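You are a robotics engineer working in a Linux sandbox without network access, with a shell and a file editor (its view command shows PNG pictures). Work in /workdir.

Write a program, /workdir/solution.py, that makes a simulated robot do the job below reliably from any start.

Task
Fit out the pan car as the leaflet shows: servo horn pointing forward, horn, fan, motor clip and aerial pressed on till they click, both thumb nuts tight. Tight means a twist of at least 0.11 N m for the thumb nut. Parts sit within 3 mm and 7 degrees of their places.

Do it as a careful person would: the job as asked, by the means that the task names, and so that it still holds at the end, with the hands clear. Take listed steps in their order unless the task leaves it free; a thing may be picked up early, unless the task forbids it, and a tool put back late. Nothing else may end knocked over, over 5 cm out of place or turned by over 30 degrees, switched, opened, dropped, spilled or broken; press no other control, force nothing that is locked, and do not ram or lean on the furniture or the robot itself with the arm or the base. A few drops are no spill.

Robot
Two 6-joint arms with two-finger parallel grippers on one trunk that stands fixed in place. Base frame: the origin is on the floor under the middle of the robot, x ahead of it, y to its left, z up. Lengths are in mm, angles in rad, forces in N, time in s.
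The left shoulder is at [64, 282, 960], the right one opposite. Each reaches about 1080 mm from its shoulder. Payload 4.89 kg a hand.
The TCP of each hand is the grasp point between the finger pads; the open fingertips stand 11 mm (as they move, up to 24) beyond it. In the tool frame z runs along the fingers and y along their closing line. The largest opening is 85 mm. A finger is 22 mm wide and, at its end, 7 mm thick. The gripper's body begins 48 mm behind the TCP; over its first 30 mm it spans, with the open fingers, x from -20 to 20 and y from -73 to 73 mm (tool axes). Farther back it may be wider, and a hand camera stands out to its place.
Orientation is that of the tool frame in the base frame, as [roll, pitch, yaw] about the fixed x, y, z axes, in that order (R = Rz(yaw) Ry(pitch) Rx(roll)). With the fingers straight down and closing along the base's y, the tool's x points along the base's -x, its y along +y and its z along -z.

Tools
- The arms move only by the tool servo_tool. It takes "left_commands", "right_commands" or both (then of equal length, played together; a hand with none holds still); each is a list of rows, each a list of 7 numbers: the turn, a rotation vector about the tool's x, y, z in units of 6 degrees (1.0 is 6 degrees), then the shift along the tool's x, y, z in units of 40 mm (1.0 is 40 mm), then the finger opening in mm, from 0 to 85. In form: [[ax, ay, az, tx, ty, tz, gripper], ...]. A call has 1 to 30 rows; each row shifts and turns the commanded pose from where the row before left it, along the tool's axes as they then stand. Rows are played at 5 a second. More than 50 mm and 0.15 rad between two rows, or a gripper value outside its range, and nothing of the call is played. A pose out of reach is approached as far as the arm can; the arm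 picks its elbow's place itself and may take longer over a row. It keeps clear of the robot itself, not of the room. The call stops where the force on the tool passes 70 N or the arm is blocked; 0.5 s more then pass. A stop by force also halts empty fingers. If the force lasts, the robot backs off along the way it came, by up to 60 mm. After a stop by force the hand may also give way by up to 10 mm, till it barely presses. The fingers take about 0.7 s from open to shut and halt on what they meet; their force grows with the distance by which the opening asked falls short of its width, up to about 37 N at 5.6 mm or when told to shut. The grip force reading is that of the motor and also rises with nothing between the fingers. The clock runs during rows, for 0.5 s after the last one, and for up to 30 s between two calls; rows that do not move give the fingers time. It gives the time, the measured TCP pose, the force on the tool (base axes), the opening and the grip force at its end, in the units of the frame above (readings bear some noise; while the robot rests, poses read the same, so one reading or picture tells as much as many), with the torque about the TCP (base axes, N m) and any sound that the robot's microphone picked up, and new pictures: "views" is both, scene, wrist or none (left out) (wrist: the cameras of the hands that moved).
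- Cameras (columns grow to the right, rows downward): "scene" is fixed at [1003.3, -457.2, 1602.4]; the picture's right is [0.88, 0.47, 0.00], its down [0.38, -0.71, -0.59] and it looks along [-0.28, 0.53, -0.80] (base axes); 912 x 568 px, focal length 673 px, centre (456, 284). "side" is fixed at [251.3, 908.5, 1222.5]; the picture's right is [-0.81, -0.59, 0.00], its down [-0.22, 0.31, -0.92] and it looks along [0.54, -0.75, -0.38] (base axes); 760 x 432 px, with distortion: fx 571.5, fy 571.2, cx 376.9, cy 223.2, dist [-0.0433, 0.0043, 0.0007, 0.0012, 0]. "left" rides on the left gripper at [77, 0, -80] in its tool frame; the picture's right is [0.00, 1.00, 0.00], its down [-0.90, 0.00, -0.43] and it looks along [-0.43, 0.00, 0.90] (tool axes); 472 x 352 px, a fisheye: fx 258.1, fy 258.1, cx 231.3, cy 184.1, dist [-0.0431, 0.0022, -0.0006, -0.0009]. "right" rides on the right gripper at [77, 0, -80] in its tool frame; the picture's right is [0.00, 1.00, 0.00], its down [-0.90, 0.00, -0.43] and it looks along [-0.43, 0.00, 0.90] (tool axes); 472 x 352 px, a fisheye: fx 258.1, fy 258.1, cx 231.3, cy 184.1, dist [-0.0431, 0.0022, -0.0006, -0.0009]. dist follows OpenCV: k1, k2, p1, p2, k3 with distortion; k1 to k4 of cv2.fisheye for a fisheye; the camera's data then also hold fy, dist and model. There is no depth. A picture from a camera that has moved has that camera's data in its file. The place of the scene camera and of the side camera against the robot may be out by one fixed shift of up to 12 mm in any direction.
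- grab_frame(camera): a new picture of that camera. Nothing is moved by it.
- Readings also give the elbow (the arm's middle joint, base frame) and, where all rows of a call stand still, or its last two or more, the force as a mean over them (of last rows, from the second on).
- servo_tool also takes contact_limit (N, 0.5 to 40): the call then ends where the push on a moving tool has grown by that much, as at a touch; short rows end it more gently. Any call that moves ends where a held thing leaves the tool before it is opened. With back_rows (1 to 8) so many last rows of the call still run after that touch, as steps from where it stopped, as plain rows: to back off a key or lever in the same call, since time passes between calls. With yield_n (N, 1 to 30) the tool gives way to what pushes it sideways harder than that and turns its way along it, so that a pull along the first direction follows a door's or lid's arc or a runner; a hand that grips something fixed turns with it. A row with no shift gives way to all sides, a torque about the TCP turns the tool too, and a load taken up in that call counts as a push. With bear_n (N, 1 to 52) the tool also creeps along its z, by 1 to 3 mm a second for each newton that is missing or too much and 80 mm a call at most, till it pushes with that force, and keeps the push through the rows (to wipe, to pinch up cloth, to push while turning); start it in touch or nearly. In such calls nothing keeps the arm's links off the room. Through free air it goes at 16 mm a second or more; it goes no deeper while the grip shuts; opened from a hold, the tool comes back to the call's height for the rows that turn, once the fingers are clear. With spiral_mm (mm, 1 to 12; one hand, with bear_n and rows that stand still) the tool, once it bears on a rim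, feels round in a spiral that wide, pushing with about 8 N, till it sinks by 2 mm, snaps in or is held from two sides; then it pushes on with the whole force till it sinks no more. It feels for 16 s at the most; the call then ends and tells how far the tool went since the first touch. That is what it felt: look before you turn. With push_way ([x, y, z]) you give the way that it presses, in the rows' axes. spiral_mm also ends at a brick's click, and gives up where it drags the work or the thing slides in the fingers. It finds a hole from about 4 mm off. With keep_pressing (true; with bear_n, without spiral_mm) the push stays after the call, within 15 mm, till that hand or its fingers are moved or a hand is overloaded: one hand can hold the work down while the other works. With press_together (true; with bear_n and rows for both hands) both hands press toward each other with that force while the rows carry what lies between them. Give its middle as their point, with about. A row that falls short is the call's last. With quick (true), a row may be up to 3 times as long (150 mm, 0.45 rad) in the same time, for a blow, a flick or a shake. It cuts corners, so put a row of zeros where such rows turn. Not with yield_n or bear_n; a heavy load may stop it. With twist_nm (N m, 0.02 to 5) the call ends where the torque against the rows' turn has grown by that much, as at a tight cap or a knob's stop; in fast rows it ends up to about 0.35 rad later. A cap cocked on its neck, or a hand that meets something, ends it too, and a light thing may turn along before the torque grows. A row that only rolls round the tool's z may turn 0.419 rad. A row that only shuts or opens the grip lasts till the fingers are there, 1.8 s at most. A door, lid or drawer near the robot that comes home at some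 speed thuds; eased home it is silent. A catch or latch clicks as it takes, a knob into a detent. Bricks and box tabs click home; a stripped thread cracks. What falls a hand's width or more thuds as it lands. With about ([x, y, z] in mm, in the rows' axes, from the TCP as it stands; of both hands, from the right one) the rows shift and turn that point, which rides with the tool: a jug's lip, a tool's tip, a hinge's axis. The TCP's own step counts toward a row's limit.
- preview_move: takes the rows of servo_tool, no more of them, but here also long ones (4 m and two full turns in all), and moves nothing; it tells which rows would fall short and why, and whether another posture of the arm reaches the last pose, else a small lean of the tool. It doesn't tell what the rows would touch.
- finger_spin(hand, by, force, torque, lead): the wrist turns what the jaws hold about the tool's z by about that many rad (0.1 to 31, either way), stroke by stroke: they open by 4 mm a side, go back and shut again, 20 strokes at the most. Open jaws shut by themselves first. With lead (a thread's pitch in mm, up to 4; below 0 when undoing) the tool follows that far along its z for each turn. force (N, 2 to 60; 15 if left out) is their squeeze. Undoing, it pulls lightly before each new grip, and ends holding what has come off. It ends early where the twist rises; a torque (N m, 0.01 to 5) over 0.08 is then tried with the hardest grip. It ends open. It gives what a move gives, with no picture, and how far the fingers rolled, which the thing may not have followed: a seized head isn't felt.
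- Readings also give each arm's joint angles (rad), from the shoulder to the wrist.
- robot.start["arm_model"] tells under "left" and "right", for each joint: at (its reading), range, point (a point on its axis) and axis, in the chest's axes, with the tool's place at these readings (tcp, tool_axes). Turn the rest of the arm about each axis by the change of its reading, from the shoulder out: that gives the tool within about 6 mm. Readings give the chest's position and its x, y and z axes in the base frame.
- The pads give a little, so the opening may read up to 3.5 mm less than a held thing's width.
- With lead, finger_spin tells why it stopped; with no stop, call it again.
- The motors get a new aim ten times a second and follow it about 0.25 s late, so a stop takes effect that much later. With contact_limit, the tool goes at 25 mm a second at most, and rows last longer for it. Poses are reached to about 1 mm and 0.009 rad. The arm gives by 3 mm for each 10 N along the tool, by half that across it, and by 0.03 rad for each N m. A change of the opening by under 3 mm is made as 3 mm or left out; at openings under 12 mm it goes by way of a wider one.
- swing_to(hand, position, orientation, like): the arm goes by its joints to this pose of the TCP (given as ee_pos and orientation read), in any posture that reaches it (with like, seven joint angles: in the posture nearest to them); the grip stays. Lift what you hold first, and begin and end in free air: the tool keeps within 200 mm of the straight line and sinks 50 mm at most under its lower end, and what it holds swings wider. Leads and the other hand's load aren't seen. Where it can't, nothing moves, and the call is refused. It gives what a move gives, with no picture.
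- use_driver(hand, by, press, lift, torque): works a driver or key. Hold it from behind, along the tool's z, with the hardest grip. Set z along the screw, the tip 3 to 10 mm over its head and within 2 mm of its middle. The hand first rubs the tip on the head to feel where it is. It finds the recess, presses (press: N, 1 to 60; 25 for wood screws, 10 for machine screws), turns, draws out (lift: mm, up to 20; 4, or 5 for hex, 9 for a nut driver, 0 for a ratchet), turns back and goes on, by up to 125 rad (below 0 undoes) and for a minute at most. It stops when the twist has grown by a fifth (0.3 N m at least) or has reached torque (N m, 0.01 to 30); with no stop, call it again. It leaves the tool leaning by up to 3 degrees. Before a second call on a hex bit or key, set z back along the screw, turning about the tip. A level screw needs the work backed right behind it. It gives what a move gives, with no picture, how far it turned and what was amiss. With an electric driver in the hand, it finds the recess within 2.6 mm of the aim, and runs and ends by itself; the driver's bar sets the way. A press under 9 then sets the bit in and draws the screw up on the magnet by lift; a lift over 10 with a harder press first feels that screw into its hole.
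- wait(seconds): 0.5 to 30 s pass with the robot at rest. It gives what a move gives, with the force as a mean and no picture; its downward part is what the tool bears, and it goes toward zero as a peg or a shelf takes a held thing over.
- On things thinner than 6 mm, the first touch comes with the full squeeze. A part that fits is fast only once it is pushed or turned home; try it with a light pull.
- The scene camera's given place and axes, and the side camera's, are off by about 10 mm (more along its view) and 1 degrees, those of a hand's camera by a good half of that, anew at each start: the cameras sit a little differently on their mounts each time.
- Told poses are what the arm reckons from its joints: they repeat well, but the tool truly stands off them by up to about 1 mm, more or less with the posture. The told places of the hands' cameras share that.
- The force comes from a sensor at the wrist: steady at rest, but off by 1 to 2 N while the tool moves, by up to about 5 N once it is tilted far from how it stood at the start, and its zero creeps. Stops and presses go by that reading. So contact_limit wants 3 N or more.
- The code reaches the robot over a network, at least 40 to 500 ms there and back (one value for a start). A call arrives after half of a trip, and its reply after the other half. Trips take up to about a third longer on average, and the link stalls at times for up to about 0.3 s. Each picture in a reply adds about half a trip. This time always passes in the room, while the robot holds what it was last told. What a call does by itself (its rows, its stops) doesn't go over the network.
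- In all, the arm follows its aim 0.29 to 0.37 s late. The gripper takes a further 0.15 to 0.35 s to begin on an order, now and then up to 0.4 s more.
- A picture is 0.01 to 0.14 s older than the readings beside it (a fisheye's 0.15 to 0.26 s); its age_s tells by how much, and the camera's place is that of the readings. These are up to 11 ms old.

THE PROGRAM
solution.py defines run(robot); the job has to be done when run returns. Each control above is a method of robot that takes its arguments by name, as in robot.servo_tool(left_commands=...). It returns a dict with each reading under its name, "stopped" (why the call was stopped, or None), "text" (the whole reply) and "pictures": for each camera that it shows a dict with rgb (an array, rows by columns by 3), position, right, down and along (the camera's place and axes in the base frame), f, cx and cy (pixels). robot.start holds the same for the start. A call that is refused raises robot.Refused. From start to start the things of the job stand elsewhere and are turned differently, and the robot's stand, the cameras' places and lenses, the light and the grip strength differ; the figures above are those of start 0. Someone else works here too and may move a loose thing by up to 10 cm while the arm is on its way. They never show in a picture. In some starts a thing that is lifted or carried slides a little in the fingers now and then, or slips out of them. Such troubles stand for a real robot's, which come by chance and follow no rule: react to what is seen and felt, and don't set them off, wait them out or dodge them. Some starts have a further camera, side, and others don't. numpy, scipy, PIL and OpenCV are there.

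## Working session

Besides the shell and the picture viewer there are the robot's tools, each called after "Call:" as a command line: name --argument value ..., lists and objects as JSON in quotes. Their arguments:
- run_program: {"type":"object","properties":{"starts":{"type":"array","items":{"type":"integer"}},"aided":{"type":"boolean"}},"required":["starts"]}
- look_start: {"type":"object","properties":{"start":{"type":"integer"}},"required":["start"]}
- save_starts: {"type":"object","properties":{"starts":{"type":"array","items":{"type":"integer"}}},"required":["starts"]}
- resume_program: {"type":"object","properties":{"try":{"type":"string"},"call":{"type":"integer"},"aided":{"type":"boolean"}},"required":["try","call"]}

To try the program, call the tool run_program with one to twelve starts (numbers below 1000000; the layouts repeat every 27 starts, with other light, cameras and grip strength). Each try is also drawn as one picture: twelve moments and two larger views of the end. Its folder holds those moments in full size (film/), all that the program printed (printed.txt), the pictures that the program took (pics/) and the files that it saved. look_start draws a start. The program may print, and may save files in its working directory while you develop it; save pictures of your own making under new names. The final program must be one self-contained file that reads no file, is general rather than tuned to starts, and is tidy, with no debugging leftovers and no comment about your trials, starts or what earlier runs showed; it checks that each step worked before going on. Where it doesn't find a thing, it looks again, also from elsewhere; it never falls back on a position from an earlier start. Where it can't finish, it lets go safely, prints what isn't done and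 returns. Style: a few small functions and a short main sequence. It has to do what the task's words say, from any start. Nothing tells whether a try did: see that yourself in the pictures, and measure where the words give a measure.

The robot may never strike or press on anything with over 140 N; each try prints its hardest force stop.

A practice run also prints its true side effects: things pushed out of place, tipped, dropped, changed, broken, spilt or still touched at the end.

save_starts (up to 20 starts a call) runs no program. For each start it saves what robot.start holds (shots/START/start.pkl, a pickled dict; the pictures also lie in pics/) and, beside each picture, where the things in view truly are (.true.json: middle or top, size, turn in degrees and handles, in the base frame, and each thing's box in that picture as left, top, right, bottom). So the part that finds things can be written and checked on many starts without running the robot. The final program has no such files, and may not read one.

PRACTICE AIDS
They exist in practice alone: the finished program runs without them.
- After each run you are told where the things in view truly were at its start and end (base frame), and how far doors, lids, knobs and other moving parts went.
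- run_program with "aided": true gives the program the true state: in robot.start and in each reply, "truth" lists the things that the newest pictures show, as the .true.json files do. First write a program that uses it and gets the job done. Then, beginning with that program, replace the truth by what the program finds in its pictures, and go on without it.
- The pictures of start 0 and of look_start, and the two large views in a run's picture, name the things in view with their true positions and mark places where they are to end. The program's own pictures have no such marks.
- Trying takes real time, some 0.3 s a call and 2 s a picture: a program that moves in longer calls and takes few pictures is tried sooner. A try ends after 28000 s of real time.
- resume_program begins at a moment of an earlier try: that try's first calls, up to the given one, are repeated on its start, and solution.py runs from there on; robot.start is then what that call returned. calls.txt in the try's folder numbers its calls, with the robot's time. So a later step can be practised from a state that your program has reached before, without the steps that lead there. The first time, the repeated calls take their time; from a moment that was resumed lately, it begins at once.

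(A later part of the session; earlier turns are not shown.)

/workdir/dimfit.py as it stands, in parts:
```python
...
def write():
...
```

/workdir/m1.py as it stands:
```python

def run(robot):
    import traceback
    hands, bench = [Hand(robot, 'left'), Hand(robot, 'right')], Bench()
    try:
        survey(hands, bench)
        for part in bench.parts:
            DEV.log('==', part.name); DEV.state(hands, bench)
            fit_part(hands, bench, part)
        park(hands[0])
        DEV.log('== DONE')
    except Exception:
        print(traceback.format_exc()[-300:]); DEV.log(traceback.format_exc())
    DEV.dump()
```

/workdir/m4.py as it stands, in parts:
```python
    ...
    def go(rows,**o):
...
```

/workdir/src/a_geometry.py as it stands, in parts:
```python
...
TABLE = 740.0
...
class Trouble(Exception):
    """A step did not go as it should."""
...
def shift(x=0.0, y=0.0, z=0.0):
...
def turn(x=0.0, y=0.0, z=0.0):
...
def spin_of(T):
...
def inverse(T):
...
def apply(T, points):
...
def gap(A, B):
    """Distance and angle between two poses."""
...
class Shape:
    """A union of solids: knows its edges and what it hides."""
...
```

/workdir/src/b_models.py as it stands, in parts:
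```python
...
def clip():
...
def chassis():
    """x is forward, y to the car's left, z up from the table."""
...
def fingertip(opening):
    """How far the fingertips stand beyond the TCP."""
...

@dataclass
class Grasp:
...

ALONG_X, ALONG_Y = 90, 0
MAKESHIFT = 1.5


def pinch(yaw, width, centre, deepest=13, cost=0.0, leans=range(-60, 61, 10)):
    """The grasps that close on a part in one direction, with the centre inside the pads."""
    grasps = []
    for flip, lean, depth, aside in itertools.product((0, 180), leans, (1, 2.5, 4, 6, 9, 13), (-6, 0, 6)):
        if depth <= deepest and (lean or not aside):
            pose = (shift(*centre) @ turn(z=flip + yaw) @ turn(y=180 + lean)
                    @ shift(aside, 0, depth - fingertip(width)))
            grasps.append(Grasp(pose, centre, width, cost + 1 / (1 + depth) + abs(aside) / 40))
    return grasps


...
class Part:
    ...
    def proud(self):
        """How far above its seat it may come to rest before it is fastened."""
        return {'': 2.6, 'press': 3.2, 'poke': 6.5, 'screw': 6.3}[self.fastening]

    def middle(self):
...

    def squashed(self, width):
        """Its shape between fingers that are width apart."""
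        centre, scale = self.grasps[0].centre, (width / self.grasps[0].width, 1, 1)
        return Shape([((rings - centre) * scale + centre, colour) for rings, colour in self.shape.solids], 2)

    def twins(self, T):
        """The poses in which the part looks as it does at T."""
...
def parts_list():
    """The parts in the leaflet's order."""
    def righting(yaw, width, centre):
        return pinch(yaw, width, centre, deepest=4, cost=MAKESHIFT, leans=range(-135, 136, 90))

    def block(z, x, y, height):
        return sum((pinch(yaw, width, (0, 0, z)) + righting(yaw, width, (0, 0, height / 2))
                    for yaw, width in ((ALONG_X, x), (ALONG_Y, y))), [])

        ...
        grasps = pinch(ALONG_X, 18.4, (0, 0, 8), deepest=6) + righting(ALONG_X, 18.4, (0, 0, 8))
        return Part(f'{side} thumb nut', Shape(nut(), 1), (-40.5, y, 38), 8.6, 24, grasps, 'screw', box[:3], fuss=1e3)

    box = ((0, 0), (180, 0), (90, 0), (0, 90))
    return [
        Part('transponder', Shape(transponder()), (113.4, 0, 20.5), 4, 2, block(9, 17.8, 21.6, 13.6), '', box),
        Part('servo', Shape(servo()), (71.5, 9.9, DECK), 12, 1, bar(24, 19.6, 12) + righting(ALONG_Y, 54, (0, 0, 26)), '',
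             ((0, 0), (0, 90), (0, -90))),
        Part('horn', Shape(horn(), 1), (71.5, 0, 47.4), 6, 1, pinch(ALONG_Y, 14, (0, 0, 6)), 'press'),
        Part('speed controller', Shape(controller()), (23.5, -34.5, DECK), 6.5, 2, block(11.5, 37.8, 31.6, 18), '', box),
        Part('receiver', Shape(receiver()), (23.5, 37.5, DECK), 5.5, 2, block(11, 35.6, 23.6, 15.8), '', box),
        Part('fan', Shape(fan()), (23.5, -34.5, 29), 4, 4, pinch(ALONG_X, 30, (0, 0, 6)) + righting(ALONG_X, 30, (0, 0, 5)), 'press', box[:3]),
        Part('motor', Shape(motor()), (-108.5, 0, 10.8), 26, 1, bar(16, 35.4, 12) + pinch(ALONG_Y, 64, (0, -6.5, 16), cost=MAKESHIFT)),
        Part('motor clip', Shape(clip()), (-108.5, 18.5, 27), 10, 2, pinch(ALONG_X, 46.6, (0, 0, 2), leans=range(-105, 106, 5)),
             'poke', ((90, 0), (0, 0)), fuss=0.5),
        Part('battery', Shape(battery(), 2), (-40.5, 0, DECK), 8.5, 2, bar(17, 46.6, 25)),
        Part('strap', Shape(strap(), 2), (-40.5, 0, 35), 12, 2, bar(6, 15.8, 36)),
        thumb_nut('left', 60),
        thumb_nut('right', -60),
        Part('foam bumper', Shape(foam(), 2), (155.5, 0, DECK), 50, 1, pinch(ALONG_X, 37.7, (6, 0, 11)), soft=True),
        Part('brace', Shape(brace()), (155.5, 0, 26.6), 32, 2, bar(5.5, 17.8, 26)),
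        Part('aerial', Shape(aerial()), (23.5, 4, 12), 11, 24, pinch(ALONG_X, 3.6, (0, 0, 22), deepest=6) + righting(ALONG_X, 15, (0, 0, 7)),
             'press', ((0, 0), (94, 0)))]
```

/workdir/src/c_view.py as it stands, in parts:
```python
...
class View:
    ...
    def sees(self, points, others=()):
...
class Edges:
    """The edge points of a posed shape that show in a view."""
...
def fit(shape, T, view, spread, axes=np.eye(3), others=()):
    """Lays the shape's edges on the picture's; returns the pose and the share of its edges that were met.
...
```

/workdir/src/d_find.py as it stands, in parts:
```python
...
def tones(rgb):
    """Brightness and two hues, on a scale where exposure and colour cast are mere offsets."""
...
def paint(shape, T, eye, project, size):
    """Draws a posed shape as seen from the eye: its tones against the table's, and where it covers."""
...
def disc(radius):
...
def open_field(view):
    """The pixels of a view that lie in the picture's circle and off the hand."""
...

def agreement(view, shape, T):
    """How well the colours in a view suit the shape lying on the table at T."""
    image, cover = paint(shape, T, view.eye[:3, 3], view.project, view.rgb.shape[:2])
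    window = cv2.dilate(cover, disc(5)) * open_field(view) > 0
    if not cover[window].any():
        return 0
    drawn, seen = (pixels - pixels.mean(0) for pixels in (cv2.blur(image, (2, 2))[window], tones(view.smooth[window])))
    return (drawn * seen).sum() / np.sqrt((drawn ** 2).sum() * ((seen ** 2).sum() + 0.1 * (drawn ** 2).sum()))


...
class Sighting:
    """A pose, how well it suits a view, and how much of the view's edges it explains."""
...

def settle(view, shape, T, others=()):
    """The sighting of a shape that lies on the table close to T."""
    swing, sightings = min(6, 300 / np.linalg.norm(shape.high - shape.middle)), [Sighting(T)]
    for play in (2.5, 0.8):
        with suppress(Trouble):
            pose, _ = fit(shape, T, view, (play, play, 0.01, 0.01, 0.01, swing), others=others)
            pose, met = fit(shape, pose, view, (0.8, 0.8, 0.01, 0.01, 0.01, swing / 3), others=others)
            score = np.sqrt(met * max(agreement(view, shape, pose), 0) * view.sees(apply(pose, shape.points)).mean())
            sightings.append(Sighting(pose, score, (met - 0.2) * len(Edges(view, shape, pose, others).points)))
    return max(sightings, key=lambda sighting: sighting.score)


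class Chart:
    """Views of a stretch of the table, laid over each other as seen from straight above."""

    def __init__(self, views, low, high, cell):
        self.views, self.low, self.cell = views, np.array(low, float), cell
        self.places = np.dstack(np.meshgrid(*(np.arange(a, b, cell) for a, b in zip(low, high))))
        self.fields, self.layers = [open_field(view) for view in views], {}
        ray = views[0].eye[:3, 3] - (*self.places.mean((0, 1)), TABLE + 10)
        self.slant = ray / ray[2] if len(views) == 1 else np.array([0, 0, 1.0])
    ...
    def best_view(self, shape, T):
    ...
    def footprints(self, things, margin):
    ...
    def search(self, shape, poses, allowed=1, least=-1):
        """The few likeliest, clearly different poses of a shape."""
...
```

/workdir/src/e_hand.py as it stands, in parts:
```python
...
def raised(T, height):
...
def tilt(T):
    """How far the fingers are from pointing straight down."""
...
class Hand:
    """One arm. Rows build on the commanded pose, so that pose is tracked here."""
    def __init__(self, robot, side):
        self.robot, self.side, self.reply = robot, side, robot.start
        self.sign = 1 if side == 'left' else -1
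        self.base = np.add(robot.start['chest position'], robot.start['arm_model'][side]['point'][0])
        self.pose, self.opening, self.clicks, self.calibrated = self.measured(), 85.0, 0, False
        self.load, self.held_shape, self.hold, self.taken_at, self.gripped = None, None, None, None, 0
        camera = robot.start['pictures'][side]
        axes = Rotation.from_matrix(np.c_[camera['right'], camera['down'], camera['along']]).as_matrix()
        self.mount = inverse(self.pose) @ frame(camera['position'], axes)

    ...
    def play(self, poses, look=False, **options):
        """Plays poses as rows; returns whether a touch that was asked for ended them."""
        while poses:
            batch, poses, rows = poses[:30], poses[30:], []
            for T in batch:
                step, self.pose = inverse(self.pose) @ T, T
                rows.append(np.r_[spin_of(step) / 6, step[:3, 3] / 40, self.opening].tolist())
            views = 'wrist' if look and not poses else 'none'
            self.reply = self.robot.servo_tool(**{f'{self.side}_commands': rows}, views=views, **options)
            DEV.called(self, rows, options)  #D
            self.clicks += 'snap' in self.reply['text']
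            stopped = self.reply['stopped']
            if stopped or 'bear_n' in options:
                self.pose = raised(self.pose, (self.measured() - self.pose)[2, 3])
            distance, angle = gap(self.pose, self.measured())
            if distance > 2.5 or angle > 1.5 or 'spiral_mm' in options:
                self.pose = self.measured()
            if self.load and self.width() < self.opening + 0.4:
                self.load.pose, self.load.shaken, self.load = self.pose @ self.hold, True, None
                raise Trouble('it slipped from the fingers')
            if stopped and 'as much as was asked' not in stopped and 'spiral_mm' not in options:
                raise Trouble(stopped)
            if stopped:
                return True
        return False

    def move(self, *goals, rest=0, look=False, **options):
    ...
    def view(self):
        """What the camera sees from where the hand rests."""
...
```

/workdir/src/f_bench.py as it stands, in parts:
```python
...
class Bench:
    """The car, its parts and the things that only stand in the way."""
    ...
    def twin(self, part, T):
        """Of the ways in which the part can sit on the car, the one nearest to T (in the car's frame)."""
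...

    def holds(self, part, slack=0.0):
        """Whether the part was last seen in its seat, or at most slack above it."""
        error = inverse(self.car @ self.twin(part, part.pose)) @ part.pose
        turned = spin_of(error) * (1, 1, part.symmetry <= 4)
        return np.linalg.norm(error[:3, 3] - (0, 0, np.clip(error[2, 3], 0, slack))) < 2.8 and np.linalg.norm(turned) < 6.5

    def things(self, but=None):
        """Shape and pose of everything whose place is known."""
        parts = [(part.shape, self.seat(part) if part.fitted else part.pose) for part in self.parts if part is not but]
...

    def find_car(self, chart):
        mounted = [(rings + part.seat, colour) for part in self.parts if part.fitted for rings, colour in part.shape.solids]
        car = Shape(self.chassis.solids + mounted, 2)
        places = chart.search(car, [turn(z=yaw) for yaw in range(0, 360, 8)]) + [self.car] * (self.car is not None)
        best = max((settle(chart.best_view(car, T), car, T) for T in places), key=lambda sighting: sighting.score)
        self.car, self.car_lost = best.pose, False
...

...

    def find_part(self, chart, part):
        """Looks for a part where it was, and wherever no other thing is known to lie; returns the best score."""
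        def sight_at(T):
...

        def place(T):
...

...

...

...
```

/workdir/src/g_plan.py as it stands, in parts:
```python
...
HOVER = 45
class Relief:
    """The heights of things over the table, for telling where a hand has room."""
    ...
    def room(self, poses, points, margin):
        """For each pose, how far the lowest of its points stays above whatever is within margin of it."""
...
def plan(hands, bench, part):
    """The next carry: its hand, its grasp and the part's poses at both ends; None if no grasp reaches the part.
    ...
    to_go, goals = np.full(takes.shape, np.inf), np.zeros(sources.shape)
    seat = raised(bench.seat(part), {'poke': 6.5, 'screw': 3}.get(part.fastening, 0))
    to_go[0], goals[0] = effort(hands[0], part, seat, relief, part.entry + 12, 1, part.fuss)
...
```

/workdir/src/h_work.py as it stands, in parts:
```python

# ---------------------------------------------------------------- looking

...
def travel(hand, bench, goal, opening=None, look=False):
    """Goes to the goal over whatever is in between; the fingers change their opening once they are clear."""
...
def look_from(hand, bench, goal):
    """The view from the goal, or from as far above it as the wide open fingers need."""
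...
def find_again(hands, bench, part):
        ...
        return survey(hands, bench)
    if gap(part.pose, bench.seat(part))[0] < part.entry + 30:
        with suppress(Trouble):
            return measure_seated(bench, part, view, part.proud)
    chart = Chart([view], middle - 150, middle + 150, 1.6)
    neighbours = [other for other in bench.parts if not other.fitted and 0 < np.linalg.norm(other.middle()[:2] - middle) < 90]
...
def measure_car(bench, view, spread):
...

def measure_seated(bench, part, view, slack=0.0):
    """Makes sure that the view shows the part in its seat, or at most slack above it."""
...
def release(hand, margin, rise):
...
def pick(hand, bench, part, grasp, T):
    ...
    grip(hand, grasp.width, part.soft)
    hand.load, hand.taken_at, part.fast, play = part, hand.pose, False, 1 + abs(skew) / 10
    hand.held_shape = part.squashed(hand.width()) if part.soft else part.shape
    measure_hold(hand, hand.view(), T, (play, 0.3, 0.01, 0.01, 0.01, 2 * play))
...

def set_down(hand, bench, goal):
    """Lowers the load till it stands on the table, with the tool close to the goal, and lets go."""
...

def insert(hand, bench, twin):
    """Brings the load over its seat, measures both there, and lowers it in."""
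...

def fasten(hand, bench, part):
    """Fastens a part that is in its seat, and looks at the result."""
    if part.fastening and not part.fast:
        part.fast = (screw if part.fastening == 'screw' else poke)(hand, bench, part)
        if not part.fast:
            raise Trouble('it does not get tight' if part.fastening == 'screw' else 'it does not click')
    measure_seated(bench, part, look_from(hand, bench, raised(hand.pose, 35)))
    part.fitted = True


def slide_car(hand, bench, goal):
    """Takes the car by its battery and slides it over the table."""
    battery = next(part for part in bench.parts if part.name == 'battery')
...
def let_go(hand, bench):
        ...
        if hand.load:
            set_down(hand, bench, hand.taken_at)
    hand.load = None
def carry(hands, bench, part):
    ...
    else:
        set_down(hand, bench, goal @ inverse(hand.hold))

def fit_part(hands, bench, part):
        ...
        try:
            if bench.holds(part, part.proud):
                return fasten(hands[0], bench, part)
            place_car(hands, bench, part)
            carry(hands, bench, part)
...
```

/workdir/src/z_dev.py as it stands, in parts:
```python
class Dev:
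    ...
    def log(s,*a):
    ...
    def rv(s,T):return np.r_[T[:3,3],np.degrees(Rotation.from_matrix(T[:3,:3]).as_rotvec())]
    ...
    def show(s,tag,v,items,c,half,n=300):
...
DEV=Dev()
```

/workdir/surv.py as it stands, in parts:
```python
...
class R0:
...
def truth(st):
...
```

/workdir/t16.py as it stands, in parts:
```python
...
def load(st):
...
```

View /workdir/runs/025_start11/seq.png

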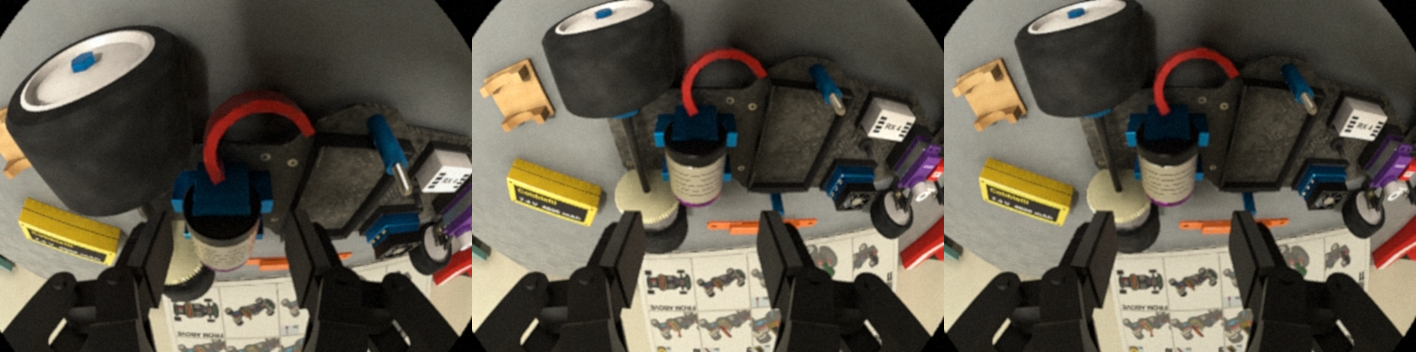

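```bash
cd /workdir && cat > ed.py <<'EOF'
def sub(f,a,b,n=1):
    s=open('/workdir/src/'+f).read(); assert s.count(a)>=1,(f,a); s=s.replace(a,b) if n==0 else s.replace(a,b,n); open('/workdir/src/'+f,'w').write(s)
def between(f,a,b,new):
    s=open('/workdir/src/'+f).read(); i=s.index(a); j=s.index(b,i) if b else len(s); open('/workdir/src/'+f,'w').write(s[:i]+new+s[j:])
EOF
python3 - <<'EOF'
from ed import *
sub('b_models.py','ALONG_X, ALONG_Y = 90, 0\n','ALONG_X, ALONG_Y, ALONG_Z = turn(z=90), turn(), turn(x=90)\n')
sub('b_models.py','def pinch(yaw, width,','def pinch(closing, width,')
sub('b_models.py','''            pose = (shift(*centre) @ turn(z=flip + yaw) @ turn(y=180 + lean)
                    @ shift(aside, 0, depth - fingertip(width)))''','''            pose = shift(*centre) @ closing @ turn(z=flip) @ turn(y=180 + lean) @ shift(aside, 0, depth - fingertip(width))''')
sub('b_models.py','''    def righting(yaw, width, centre):
        return pinch(yaw, width''','''    def righting(closing, width, centre):
        return pinch(closing, width''')
sub('b_models.py','''        return sum((pinch(yaw, width, (0, 0, z)) + righting(yaw, width, (0, 0, height / 2))
                    for yaw, width in''','''        return sum((pinch(closing, width, (0, 0, z)) + righting(closing, width, (0, 0, height / 2))
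                    for closing, width in''')
sub('b_models.py','''        return {'': 2.6, 'press': 3.2, 'poke': 6.5, 'screw': 6.3}[self.fastening]
''','''        return 6.3 if self.fastening == 'screw' else 3.0

    @property
    def loose(self):
        return bool(self.fastening) and not self.fast
''')
sub('b_models.py',"pinch(ALONG_Y, 14, (0, 0, 6)), 'press'),","pinch(ALONG_Y, 14, (0, 0, 6)), 'poke'),")
sub('b_models.py','''pinch(ALONG_X, 46.6, (0, 0, 2), leans=range(-105, 106, 5)),
             'poke', ((90, 0), (0, 0)), fuss=0.5),''','''
             pinch(ALONG_Y, 13.6, (0, 0, 23), deepest=2.5) + pinch(ALONG_Z, 4.6, (0, 0, 22.8), deepest=4, cost=MAKESHIFT + 1)
             + pinch(ALONG_X, 46.6, (0, 0, 2), cost=MAKESHIFT, leans=range(-105, 106, 15)), 'press', ((0, 0), (90, 0)), shaken=True),''')
sub('b_models.py','10, 2, \n','10, 2,\n')
sub('g_plan.py',"{'poke': 6.5, 'screw': 3}.get(part.fastening, 0))","3 * (part.fastening == 'screw'))")

between('d_find.py','def agreement','@dataclass','''def agreement(view, shape, T, ground=None):
    """How well the colours in a view suit the shape at T, against the table or a posed shape as its ground."""
    canvas = view.eye[:3, 3], view.project, view.rgb.shape[:2]
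    image, cover = paint(shape, T, *canvas)
    window = cv2.dilate(cover, disc(5)) * open_field(view) > 0
    if not cover[window].any():
        return 0
    behind = paint(*ground, *canvas)[0] if ground else 0 * image
    drawn, seen = cv2.blur(image - behind * cover[..., None], (2, 2))[window], tones(view.smooth[window]) - behind[window]
    drawn, seen = drawn - drawn.mean(0), seen - seen.mean(0)
    return (drawn * seen).sum() / np.sqrt((drawn ** 2).sum() * ((seen ** 2).sum() + 0.1 * (drawn ** 2).sum()))


''')
between('d_find.py','def settle','class Chart','''def settle(view, shape, T, others=(), ground=None):
    """The sighting of a shape that lies close to T: flat on the table, or anyhow on another ground."""
    swing, sightings = min(6, 300 / np.linalg.norm(shape.high - shape.middle)), [Sighting(T)]
    for play in (2.5, 0.8) + (4, 1.5) * bool(ground):
        spread = np.array((play, play, play, 4 * play, 4 * play, swing) if ground else (play, play, 0.01, 0.01, 0.01, swing))
        with suppress(Trouble):
            pose, _ = fit(shape, T, view, spread, others=others)
            pose, met = fit(shape, pose, view, np.minimum(spread, (0.8, 0.8, 1, 3, 3, swing / 3)), others=others)
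            score = np.sqrt(met * max(agreement(view, shape, pose, ground), 0) * view.sees(apply(pose, shape.points)).mean())
            sightings.append(Sighting(pose, score, (met - 0.2) * len(Edges(view, shape, pose, others).points)))
    return max(sightings, key=lambda sighting: sighting.score)


''')
between('f_bench.py','    def holds','    def things','''    def holds(self, part):
        """Whether the part was last seen in its seat; till it is fastened it may stand proud and lean."""
        error = inverse(self.car @ self.twin(part, part.pose)) @ part.pose
        sunk = error[:3, 3] - (0, 0, np.clip(error[2, 3], 0, part.proud * part.loose))
        turned = spin_of(error) * (1, 1, part.symmetry <= 4) / ((15, 15, 4) if part.loose else 6.5)
        return np.linalg.norm(sunk) < 2.8 and np.linalg.norm(turned) < 1

''')
sub('f_bench.py','''    def find_car(self, chart):
        mounted = [(rings + part.seat, colour) for part in self.parts if part.fitted for rings, colour in part.shape.solids]
        car = Shape(self.chassis.solids + mounted, 2)
''','''    def whole_car(self, spacing=0):
        mounted = [(rings + part.seat, colour) for part in self.parts if part.fitted for rings, colour in part.shape.solids]
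        return Shape(self.chassis.solids + mounted, spacing)

    def find_car(self, chart):
        car = self.whole_car(2)
''')
between('f_bench.py','    def find_part',None,'''    def sightings(self, chart, part, former):
        """How the part might lie: as it did, on the free table and, if it was shaken, on the car."""
        def sight_at(T):
            return settle(chart.best_view(part.shape, T), part.shape, T, others, ground if part.height(T) > 2 else None)

        def landed(T):
            eye, middle = chart.best_view(part.shape, T).eye[:3, 3], apply(T, part.shape.middle)
            path = [shift(*height * (eye - middle) / (eye - middle)[2]) @ T for height in range(0, 60, 2)]
            return path[np.argmax(relief.room(np.array(path), np.float32(part.shape.points), 1) > -4)]

        others, ground = self.things(but=part), (self.whole_car(), self.car)
        credit, rests = (chart.places[..., 0] > 595) * part.credit(chart.places), part.rests(12, part.shaken)
        found = [sight_at(T) for T in former + chart.search(part.shape, rests, credit * ~chart.footprints(others, 2))]
        if part.shaken and max(sighting.score for sighting in found) < 0.42:
            relief = Relief(others)
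            found += [sight_at(landed(T)) for T in chart.search(part.shape, rests, credit * chart.footprints([ground], 8))]
        if part.shaken and (180, 0) in part.stances:
            found.append(sight_at(max(found, key=lambda sighting: sighting.score).pose @ shift(z=part.shape.high[2]) @ turn(x=180)))
        return found

    def find_part(self, chart, part):
        """Takes the likeliest sighting of a part as its pose, and returns that sighting's score."""
        def place(T):
            return apply(T, part.shape.middle)[:2]

        def merit(sighting):
            expected = any(np.linalg.norm(place(sighting.pose) - place(T)) < 10 for T in former)
            return (sighting.score + 0.1 * expected) * part.credit(place(sighting.pose))

        def proof(sighting):
            return sighting.proof + 8 * any(gap(sighting.pose, twin)[1] < 45 for T in former for twin in part.twins(T))

        former = []
        if part.pose is not None:
            aboard = Relief([(self.whole_car(), self.car)]).heights_under(part) > 0
            former = [part.pose if aboard else raised(part.pose, -part.height(part.pose))]
        found = self.sightings(chart, part, former)
        best = max(found, key=merit)
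        if part.shaken:
            best = max((rival for rival in found if rival.score >= 0.75 * best.score
                        and np.linalg.norm(place(rival.pose) - place(best.pose)) < 10), key=proof)
        part.pose = best.pose
        DEV.log(' find', part.name, np.array([f.score for f in found]), np.array([f.pose[2, 2] for f in found]).round(), np.array([f.proof for f in found]).round() if part.shaken else '', DEV.rv(part.pose))  #D
        return best.score
''')
EOF
```

```text
(no output)
```

```bash
cd /workdir && python3 - <<'EOF'
from ed import *
sub('f_bench.py','''        former = []
        if part.pose is not None:
            aboard = Relief([(self.whole_car(), self.car)]).heights_under(part) > 0
            former = [part.pose if aboard else raised(part.pose, -part.height(part.pose))]
''','''        former = [] if part.pose is None else [part.pose]
''')
sub('b_models.py','''    def squashed(self, width):''','''    def height(self, T):
        """How far it is above the table at T."""
        return apply(T, self.shape.corners)[:, 2].min() - TABLE

    def fall(self, T):
        self.pose, self.shaken = shift(z=-self.height(T)) @ T, True

    def squashed(self, width):''')
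sub('e_hand.py','''                self.load.pose, self.load.shaken, self.load = self.pose @ self.hold, True, None
''','''                self.load.fall(self.pose @ self.hold)
                self.load = None
''')
sub('e_hand.py','self.load, self.held_shape, self.hold, self.taken_at, self.gripped = None, None, None, None, 0','self.load, self.held_shape, self.hold, self.gripped = None, None, None, 0')
sub('h_work.py','''    if gap(part.pose, bench.seat(part))[0] < part.entry + 30:
        with suppress(Trouble):
            return measure_seated(bench, part, view, part.proud)
''','''    if np.linalg.norm((part.pose - bench.seat(part))[:2, 3]) < 30:
        with suppress(Trouble):
            return measure_seated(bench, part, view)
''')
between('h_work.py','def measure_seated','# ------','''def measure_seated(bench, part, view):
    """Makes sure that the view shows the part in its seat."""
    measure_car(bench, view, (1.5, 1.5, 0.5, 0.1, 0.1, 0.5))
    seat = raised(bench.car @ bench.twin(part, part.pose), part.loose * part.proud / 2)
    spread = (1.5, 1.5, 1.5, 3, 3, 5) if part.loose else (1.5, 1.5, 0.5, 1, 1, 3)
    pose, met = fit(part.shape, seat, view, spread, others=bench.things(but=part))
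    DEV.log('  CHECK', part.name, met, DEV.rv(inverse(bench.car @ bench.twin(part, part.pose)) @ pose), agreement(view, part.shape, pose, (bench.whole_car(), bench.car)), 'loose' * part.loose)  #D
    DEV.show('check', view, [(part.shape, pose)] + bench.things(but=part)[3:], apply(pose, part.shape.middle), 15 + np.ptp(part.shape.corners) / 2)  #D
    if met < 0.24:
        part.fall(seat)
    else:
        part.pose = pose
    if not bench.holds(part):
        raise Trouble('it does not show in its seat')


''')
sub('h_work.py','''    hand.load, hand.taken_at, part.fast, play = part, hand.pose, False, 1 + abs(skew) / 10
''','''    hand.load, part.pose, play = part, T, 1 + abs(skew) / 10
''')
between('h_work.py','def set_down','def insert','''def set_down(hand, bench, T):
    """Lowers the load till it stands at T, and lets go."""
    goal, hand.load.pose = T @ inverse(hand.hold), T
    travel(hand, bench, raised(goal, 18))
    hand.move(raised(goal, -3), contact_limit=4)
    release(hand, 9, HOVER)


''')
sub('h_work.py','set_down(hand, bench, hand.taken_at)','set_down(hand, bench, hand.load.pose)')
sub('h_work.py','set_down(hand, bench, goal @ inverse(hand.hold))','set_down(hand, bench, goal)')
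between('h_work.py','def fasten','def slide_car','''def fasten(hand, bench, part):
    """Looks at a part that was put in its seat; if it is still loose, fastens it and looks again."""
    measure_seated(bench, part, look_from(hand, bench, raised(hand.pose, 35)))
    if part.loose:
        part.fast = (screw if part.fastening == 'screw' else poke)(hand, bench, part)
        if not part.fast:
            raise Trouble('it does not get tight' if part.fastening == 'screw' else 'it does not click')
        measure_seated(bench, part, look_from(hand, bench, raised(hand.pose, 35)))
    part.fitted = True


''')
sub('h_work.py','''            if bench.holds(part, part.proud):
                return fasten(hands[0], bench, part)
''','''            if bench.holds(part):
                return fasten(hands[0], bench, part)
            if part.fast:
                break
''')
EOF
grep -n "def fasten" -A12 src/h_work.py | head -3; sed -n '/^def seat/,/^def fasten/p' src/h_work.py
```

```text
270:def fasten(hand, bench, part):
271-    """Looks at a part that was put in its seat; if it is still loose, fastens it and looks again."""
272-    measure_seated(bench, part, look_from(hand, bench, raised(hand.pose, 35)))
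def seat(hand, bench, T):
    """Puts the load in its seat, turned as T has it, and lets go; what clicks in the grip is pressed home first."""
    part, clicks = hand.load, hand.clicks
    twin = bench.twin(part, T)
    insert(hand, bench, twin)
    part.pose = bench.car @ twin
    part.fast = part.fastening == 'press' and press(hand, clicks)
    release(hand, 4, 12)


def fasten(hand, bench, part):
```

```bash
cd /workdir && python3 - <<'EOF'
from ed import *
sub('h_work.py','''    hand.load, part.pose, play = part, T, 1 + abs(skew) / 10
''','''    hand.load, part.pose, part.fast, play = part, T, False, 1 + abs(skew) / 10
''')
sub('h_work.py','''            if part.fast:
                break
''','''            if part.fast and gap(part.pose, bench.seat(part))[0] < 8:
                break
''')
EOF
./build.sh m1.py; cat t12.py lib.py t19.py surv.py
```

```text
from surv import *
DEV.log=lambda *a:None
for st in map(int,sys.argv[1:]):
    rb=R0(st);H=[Hand(rb,'left'),Hand(rb,'right')];B=Bench();B.edge=630;t=time.time();out=[]
    for n,T in truth(st):
        if n=='car':B.car=T
        else:[p for p in B.parts if p.name.endswith(n) and p.pose is None][0].pose=T
    for p in B.parts:
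        if p.pose is None:out.append(p.name+' unseen');p.fitted=True;continue
        s=[]
        for k in range(4):
            try:h,g,a,b=plan(H,B,p)
            except Trouble:s.append('FAIL(%d,%d,%d)'%(*p.pose[:2,3],heading(p.pose)));break
            sk=min(gap(a,w)[1] for w in p.twins(p.pose));s.append('%s%d>%d'%(h.side[0],round(tilt(a@g.pose)),round(tilt(b@g.pose)))+(' SK%d'%round(sk) if sk>1 else ''));p.pose=b
            if gap(b,B.seat(p))[0]<10:break
        p.fitted=True
        if s not in(['l0>0'],['r0>0','l0>0'],['l10>10'],['r10>10','l0>0'],['l20>20'],['r20>20','l0>0'],['l60>30'],['r0>0','l60>30'],['l0>0','l60>30']):out.append(p.name.split()[-1]+' '+','.join(s))
    print(st,'%.0fs'%(time.time()-t),' | '.join(out),flush=True)
import glob,pickle,json,time,sys
exec(compile(''.join(open(f).read() for f in sorted(glob.glob('/workdir/src/[a-z]_*.py'))),'src','exec'))
np.set_printoptions(suppress=True,linewidth=200,precision=2)
def overlay(v,items,c,half,n=360,gam=0.7):
    c=np.asarray(c,float);d=c-v.eye[:3,3];L=np.linalg.norm(d);d/=L
    r=unit(v.eye[:3,0]-d*(d@v.eye[:3,0]));dn=np.cross(d,r);a=np.linspace(-half,half,n)
    qq=v.project(c+a[None,:,None]*r+a[:,None,None]*dn).astype(np.float32)
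    im=cv2.remap(v.rgb[:,:,::-1],qq,None,cv2.INTER_CUBIC);im=(np.clip(im/230.,0,1)**gam*255).astype(np.uint8)
    for k,(sh,T) in enumerate(items):
        try:e=Edges(v,sh,T,[o for j,o in enumerate(items) if j!=k])
        except Trouble:continue
        D=apply(T,e.points)-v.eye[:3,3];D=D[D@d>1];D=D*(L/(D@d))[:,None]
        for x,y in zip(D@r,D@dn):
            if max(abs(x),abs(y))<half:cv2.circle(im,(int(round((x+half)/2/half*(n-1)*16)),int(round((y+half)/2/half*(n-1)*16))),12,[(0,255,0),(0,255,255),(255,0,255)][k%3],-1,cv2.LINE_AA,4)
    return im
def sheet(ims,cols,name='v/a.png'):
    ims=list(ims)
    while len(ims)%cols:ims.append(ims[0]*0)
    cv2.imwrite(name,np.vstack([np.hstack(ims[i:i+cols]) for i in range(0,len(ims),cols)]))
from t16 import *
def state(run,f):
    st=int(run.split('start')[1]);rb=R0(st);H=[Hand(rb,'left'),Hand(rb,'right')];B=Bench()
    d=sorted(glob.glob(f'/workdir/runs/*{run}'))[-1];fs=sorted(glob.glob(d+'/state*.pkl'))
    DEV.restore(H,B,fs[f]);return H,B
if __name__=='__main__':
    sheet([draw(*state(r,0),r) for r in sys.argv[1:]],3)
from lib import *
STARTS=[1,3,8,13,14,18,23,24,26]
class R0:
    def __init__(s,st):s.start=pickle.load(open(f'/workdir/shots/{st%27}/start.pkl','rb'))
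def views(st):
    rb=R0(st);H={k:Hand(rb,k) for k in('left','right')};out=[]
    for d in pickle.load(open(f'/workdir/runs/008_start{st}/views.pkl','rb')):
        c=d['picture'];told=frame(c['position'],Rotation.from_matrix(np.c_[c['right'],c['down'],c['along']]).as_matrix())
        pose=told@inverse(H[d['tag']].mount);out.append(View(c,pose@d['mount'],[(gripper_shape(85),pose)]))
    return out
NAMES={'lap transponder':'transponder','steering servo':'servo','servo horn':'horn','speed controller':'speed controller','radio receiver':'receiver','cooling fan':'fan','brushless motor':'motor','motor clip':'motor clip','short race battery':'battery','battery strap':'strap','thumb nut':'nut','foam bumper':'foam bumper','bumper brace':'brace','aerial mast':'aerial','pan car chassis':'car'}
def pose_of(t):
    n=NAMES[t['name']];T=shift(t['centre'][0],t['centre'][1],t['foot_top_z'][0])@turn(z=t['yaw'])
    return n,T@{'horn':turn(z=180)@shift(-8.5),'motor':turn(z=180)@shift(0,6.6),'motor clip':shift(0,12.5,6.8)@turn(x=90),'foam bumper':turn(z=180)@shift(-6),'car':turn(z=180),'servo':turn(z=180)}.get(n,np.eye(4))
def truth(st):
    th={}
    for f in sorted(glob.glob(f'/workdir/shots/{st%27}/pics/*.true.json')):
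        for t in json.load(open(f))['things']:th[t['name'],tuple(t['centre'])]=t
    return [pose_of(t) for t in th.values()]
def kept(run,tag=None):
    d=sorted(glob.glob(f'/workdir/runs/*{run}*'))[-1];out=[]
    for k in pickle.load(open(d+'/views.pkl','rb')):
        if tag in(None,k['tag']):
            v=View(k['picture'],k['eye'],[(gripper_shape(k.get('width',85)),k['pose'])]);v.k=k;out.append(v)
    return out
```

```bash
cd /workdir && export OMP_NUM_THREADS=1; cat > t26.py <<'EOF'
from surv import *
DEV.log=lambda *a:None
for st in map(int,sys.argv[1:]):
    rb=R0(st);H=[Hand(rb,'left'),Hand(rb,'right')];B=Bench();B.edge=640;t=time.time()
    for n,T in truth(st):
        if n=='car':B.car=T
        else:[p for p in B.parts if p.name.endswith(n) and p.pose is None][0].pose=T
    for p in B.parts[:7]:p.fitted=True
    p=B.parts[7];s=[]
    if p.pose is None:continue
    for k in range(4):
        r=plan(H,B,p)
        if not r:s.append('NONE');break
        h,g,a,b=r
        s.append('%s%d>%d w%d z%d'%(h.side[0],round(tilt(a@g.pose)),round(tilt(b@g.pose)),g.width,round(b[2,2])));p.pose=b
        if gap(b,B.seat(p))[0]<10:break
    print(st,'%.0fs'%(time.time()-t),' | '.join(s),flush=True)
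EOF
(python3 t26.py 0 1 2 3 4 5 6 7 8 9 10 11 12 13 > v/p1.txt 2>&1 &) ; python3 t26.py 14 15 16 17 18 19 20 21 22 23 24 25 26 > v/p2.txt 2>&1; sleep 8; cat v/p1.txt v/p2.txt
```

```text
0 1s NONE
1 1s NONE
2 1s NONE
3 1s NONE
4 1s NONE
5 1s NONE
6 1s NONE
7 1s NONE
8 1s NONE
9 1s NONE
10 1s NONE
11 1s NONE
12 1s NONE
13 1s NONE
14 1s NONE
15 1s NONE
16 1s NONE
17 1s NONE
18 1s NONE
19 1s NONE
20 1s NONE
21 1s NONE
22 1s NONE
23 1s NONE
24 1s NONE
25 1s NONE
26 1s NONE
```

```bash
cd /workdir && export OMP_NUM_THREADS=1; python3 - <<'EOF'
from ed import *
sub('b_models.py',"pinch(ALONG_X, 46.6, (0, 0, 2), cost=MAKESHIFT, leans=range(-105, 106, 15))","pinch(ALONG_X, 46.6, (0, -3, 6.4), cost=MAKESHIFT, leans=range(-120, 121, 30))")
EOF
(python3 t26.py 0 1 2 3 4 5 6 7 8 9 10 11 12 13 > v/p1.txt 2>&1 &) ; python3 t26.py 14 15 16 17 18 19 20 21 22 23 24 25 26 > v/p2.txt 2>&1; sleep 8; cat v/p1.txt v/p2.txt
```

```text
0 3s r0>0 w46 z0 | l30>60 w46 z1 | l0>0 w13 z1
1 1s l30>60 w46 z1 | l0>0 w13 z1
2 1s l30>60 w46 z1 | l0>0 w13 z1
3 1s r30>60 w46 z1 | l0>0 w13 z1
4 1s l30>60 w46 z1 | l0>0 w13 z1
5 3s r0>0 w46 z0 | l30>60 w46 z1 | l0>0 w13 z1
6 1s r30>60 w46 z1 | l0>0 w13 z1
7 1s l30>60 w46 z1 | l0>0 w13 z1
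8 3s l0>0 w46 z0 | l30>60 w46 z1 | l0>0 w13 z1
9 1s r30>60 w46 z1 | l0>0 w13 z1
10 3s l0>0 w46 z0 | l30>60 w46 z1 | l0>0 w13 z1
11 1s r30>60 w46 z1 | l0>0 w13 z1
12 3s l0>0 w46 z0 | r30>60 w46 z1 | l0>0 w13 z1
13 1s l30>60 w46 z1 | l0>0 w13 z1
14 3s r0>0 w46 z0 | l30>60 w46 z1 | l0>0 w13 z1
15 1s r30>60 w46 z1 | l0>0 w13 z1
16 1s l30>60 w46 z1 | l0>0 w13 z1
17 1s l30>60 w46 z1 | l0>0 w13 z1
18 1s r30>60 w46 z1 | l0>0 w13 z1
19 2s l30>60 w46 z1 | l0>0 w13 z1
20 1s r30>60 w46 z1 | l0>0 w13 z1
21 3s l0>0 w46 z0 | r30>60 w46 z1 | l0>0 w13 z1
22 3s r0>0 w46 z0 | l30>60 w46 z1 | l0>0 w13 z1
23 1s r30>60 w46 z1 | l0>0 w13 z1
24 3s l0>0 w46 z0 | l30>60 w46 z1 | l0>0 w13 z1
25 3s r0>0 w46 z0 | l30>60 w46 z1 | l0>0 w13 z1
26 1s l30>60 w46 z1 | l0>0 w13 z1
```

```bash
cd /workdir; wc -l src/*.py; cat build.sh; cat m1.py
```

```text
  161 src/a_geometry.py
  293 src/b_models.py
  108 src/c_view.py
  162 src/d_find.py
  159 src/e_hand.py
   86 src/f_bench.py
  147 src/g_plan.py
  356 src/h_work.py
   49 src/z_dev.py
 1521 total
#!/bin/sh
# dev build: all modules + optional extra main
cat /workdir/src/[a-z]_*.py $1 > /workdir/solution.py

def run(robot):
    import traceback
    hands, bench = [Hand(robot, 'left'), Hand(robot, 'right')], Bench()
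    try:
        survey(hands, bench)
        for part in bench.parts:
            DEV.log('==', part.name); DEV.state(hands, bench)
            fit_part(hands, bench, part)
        park(hands[0])
        DEV.log('== DONE')
    except Exception:
        print(traceback.format_exc()[-300:]); DEV.log(traceback.format_exc())
    DEV.dump()
```

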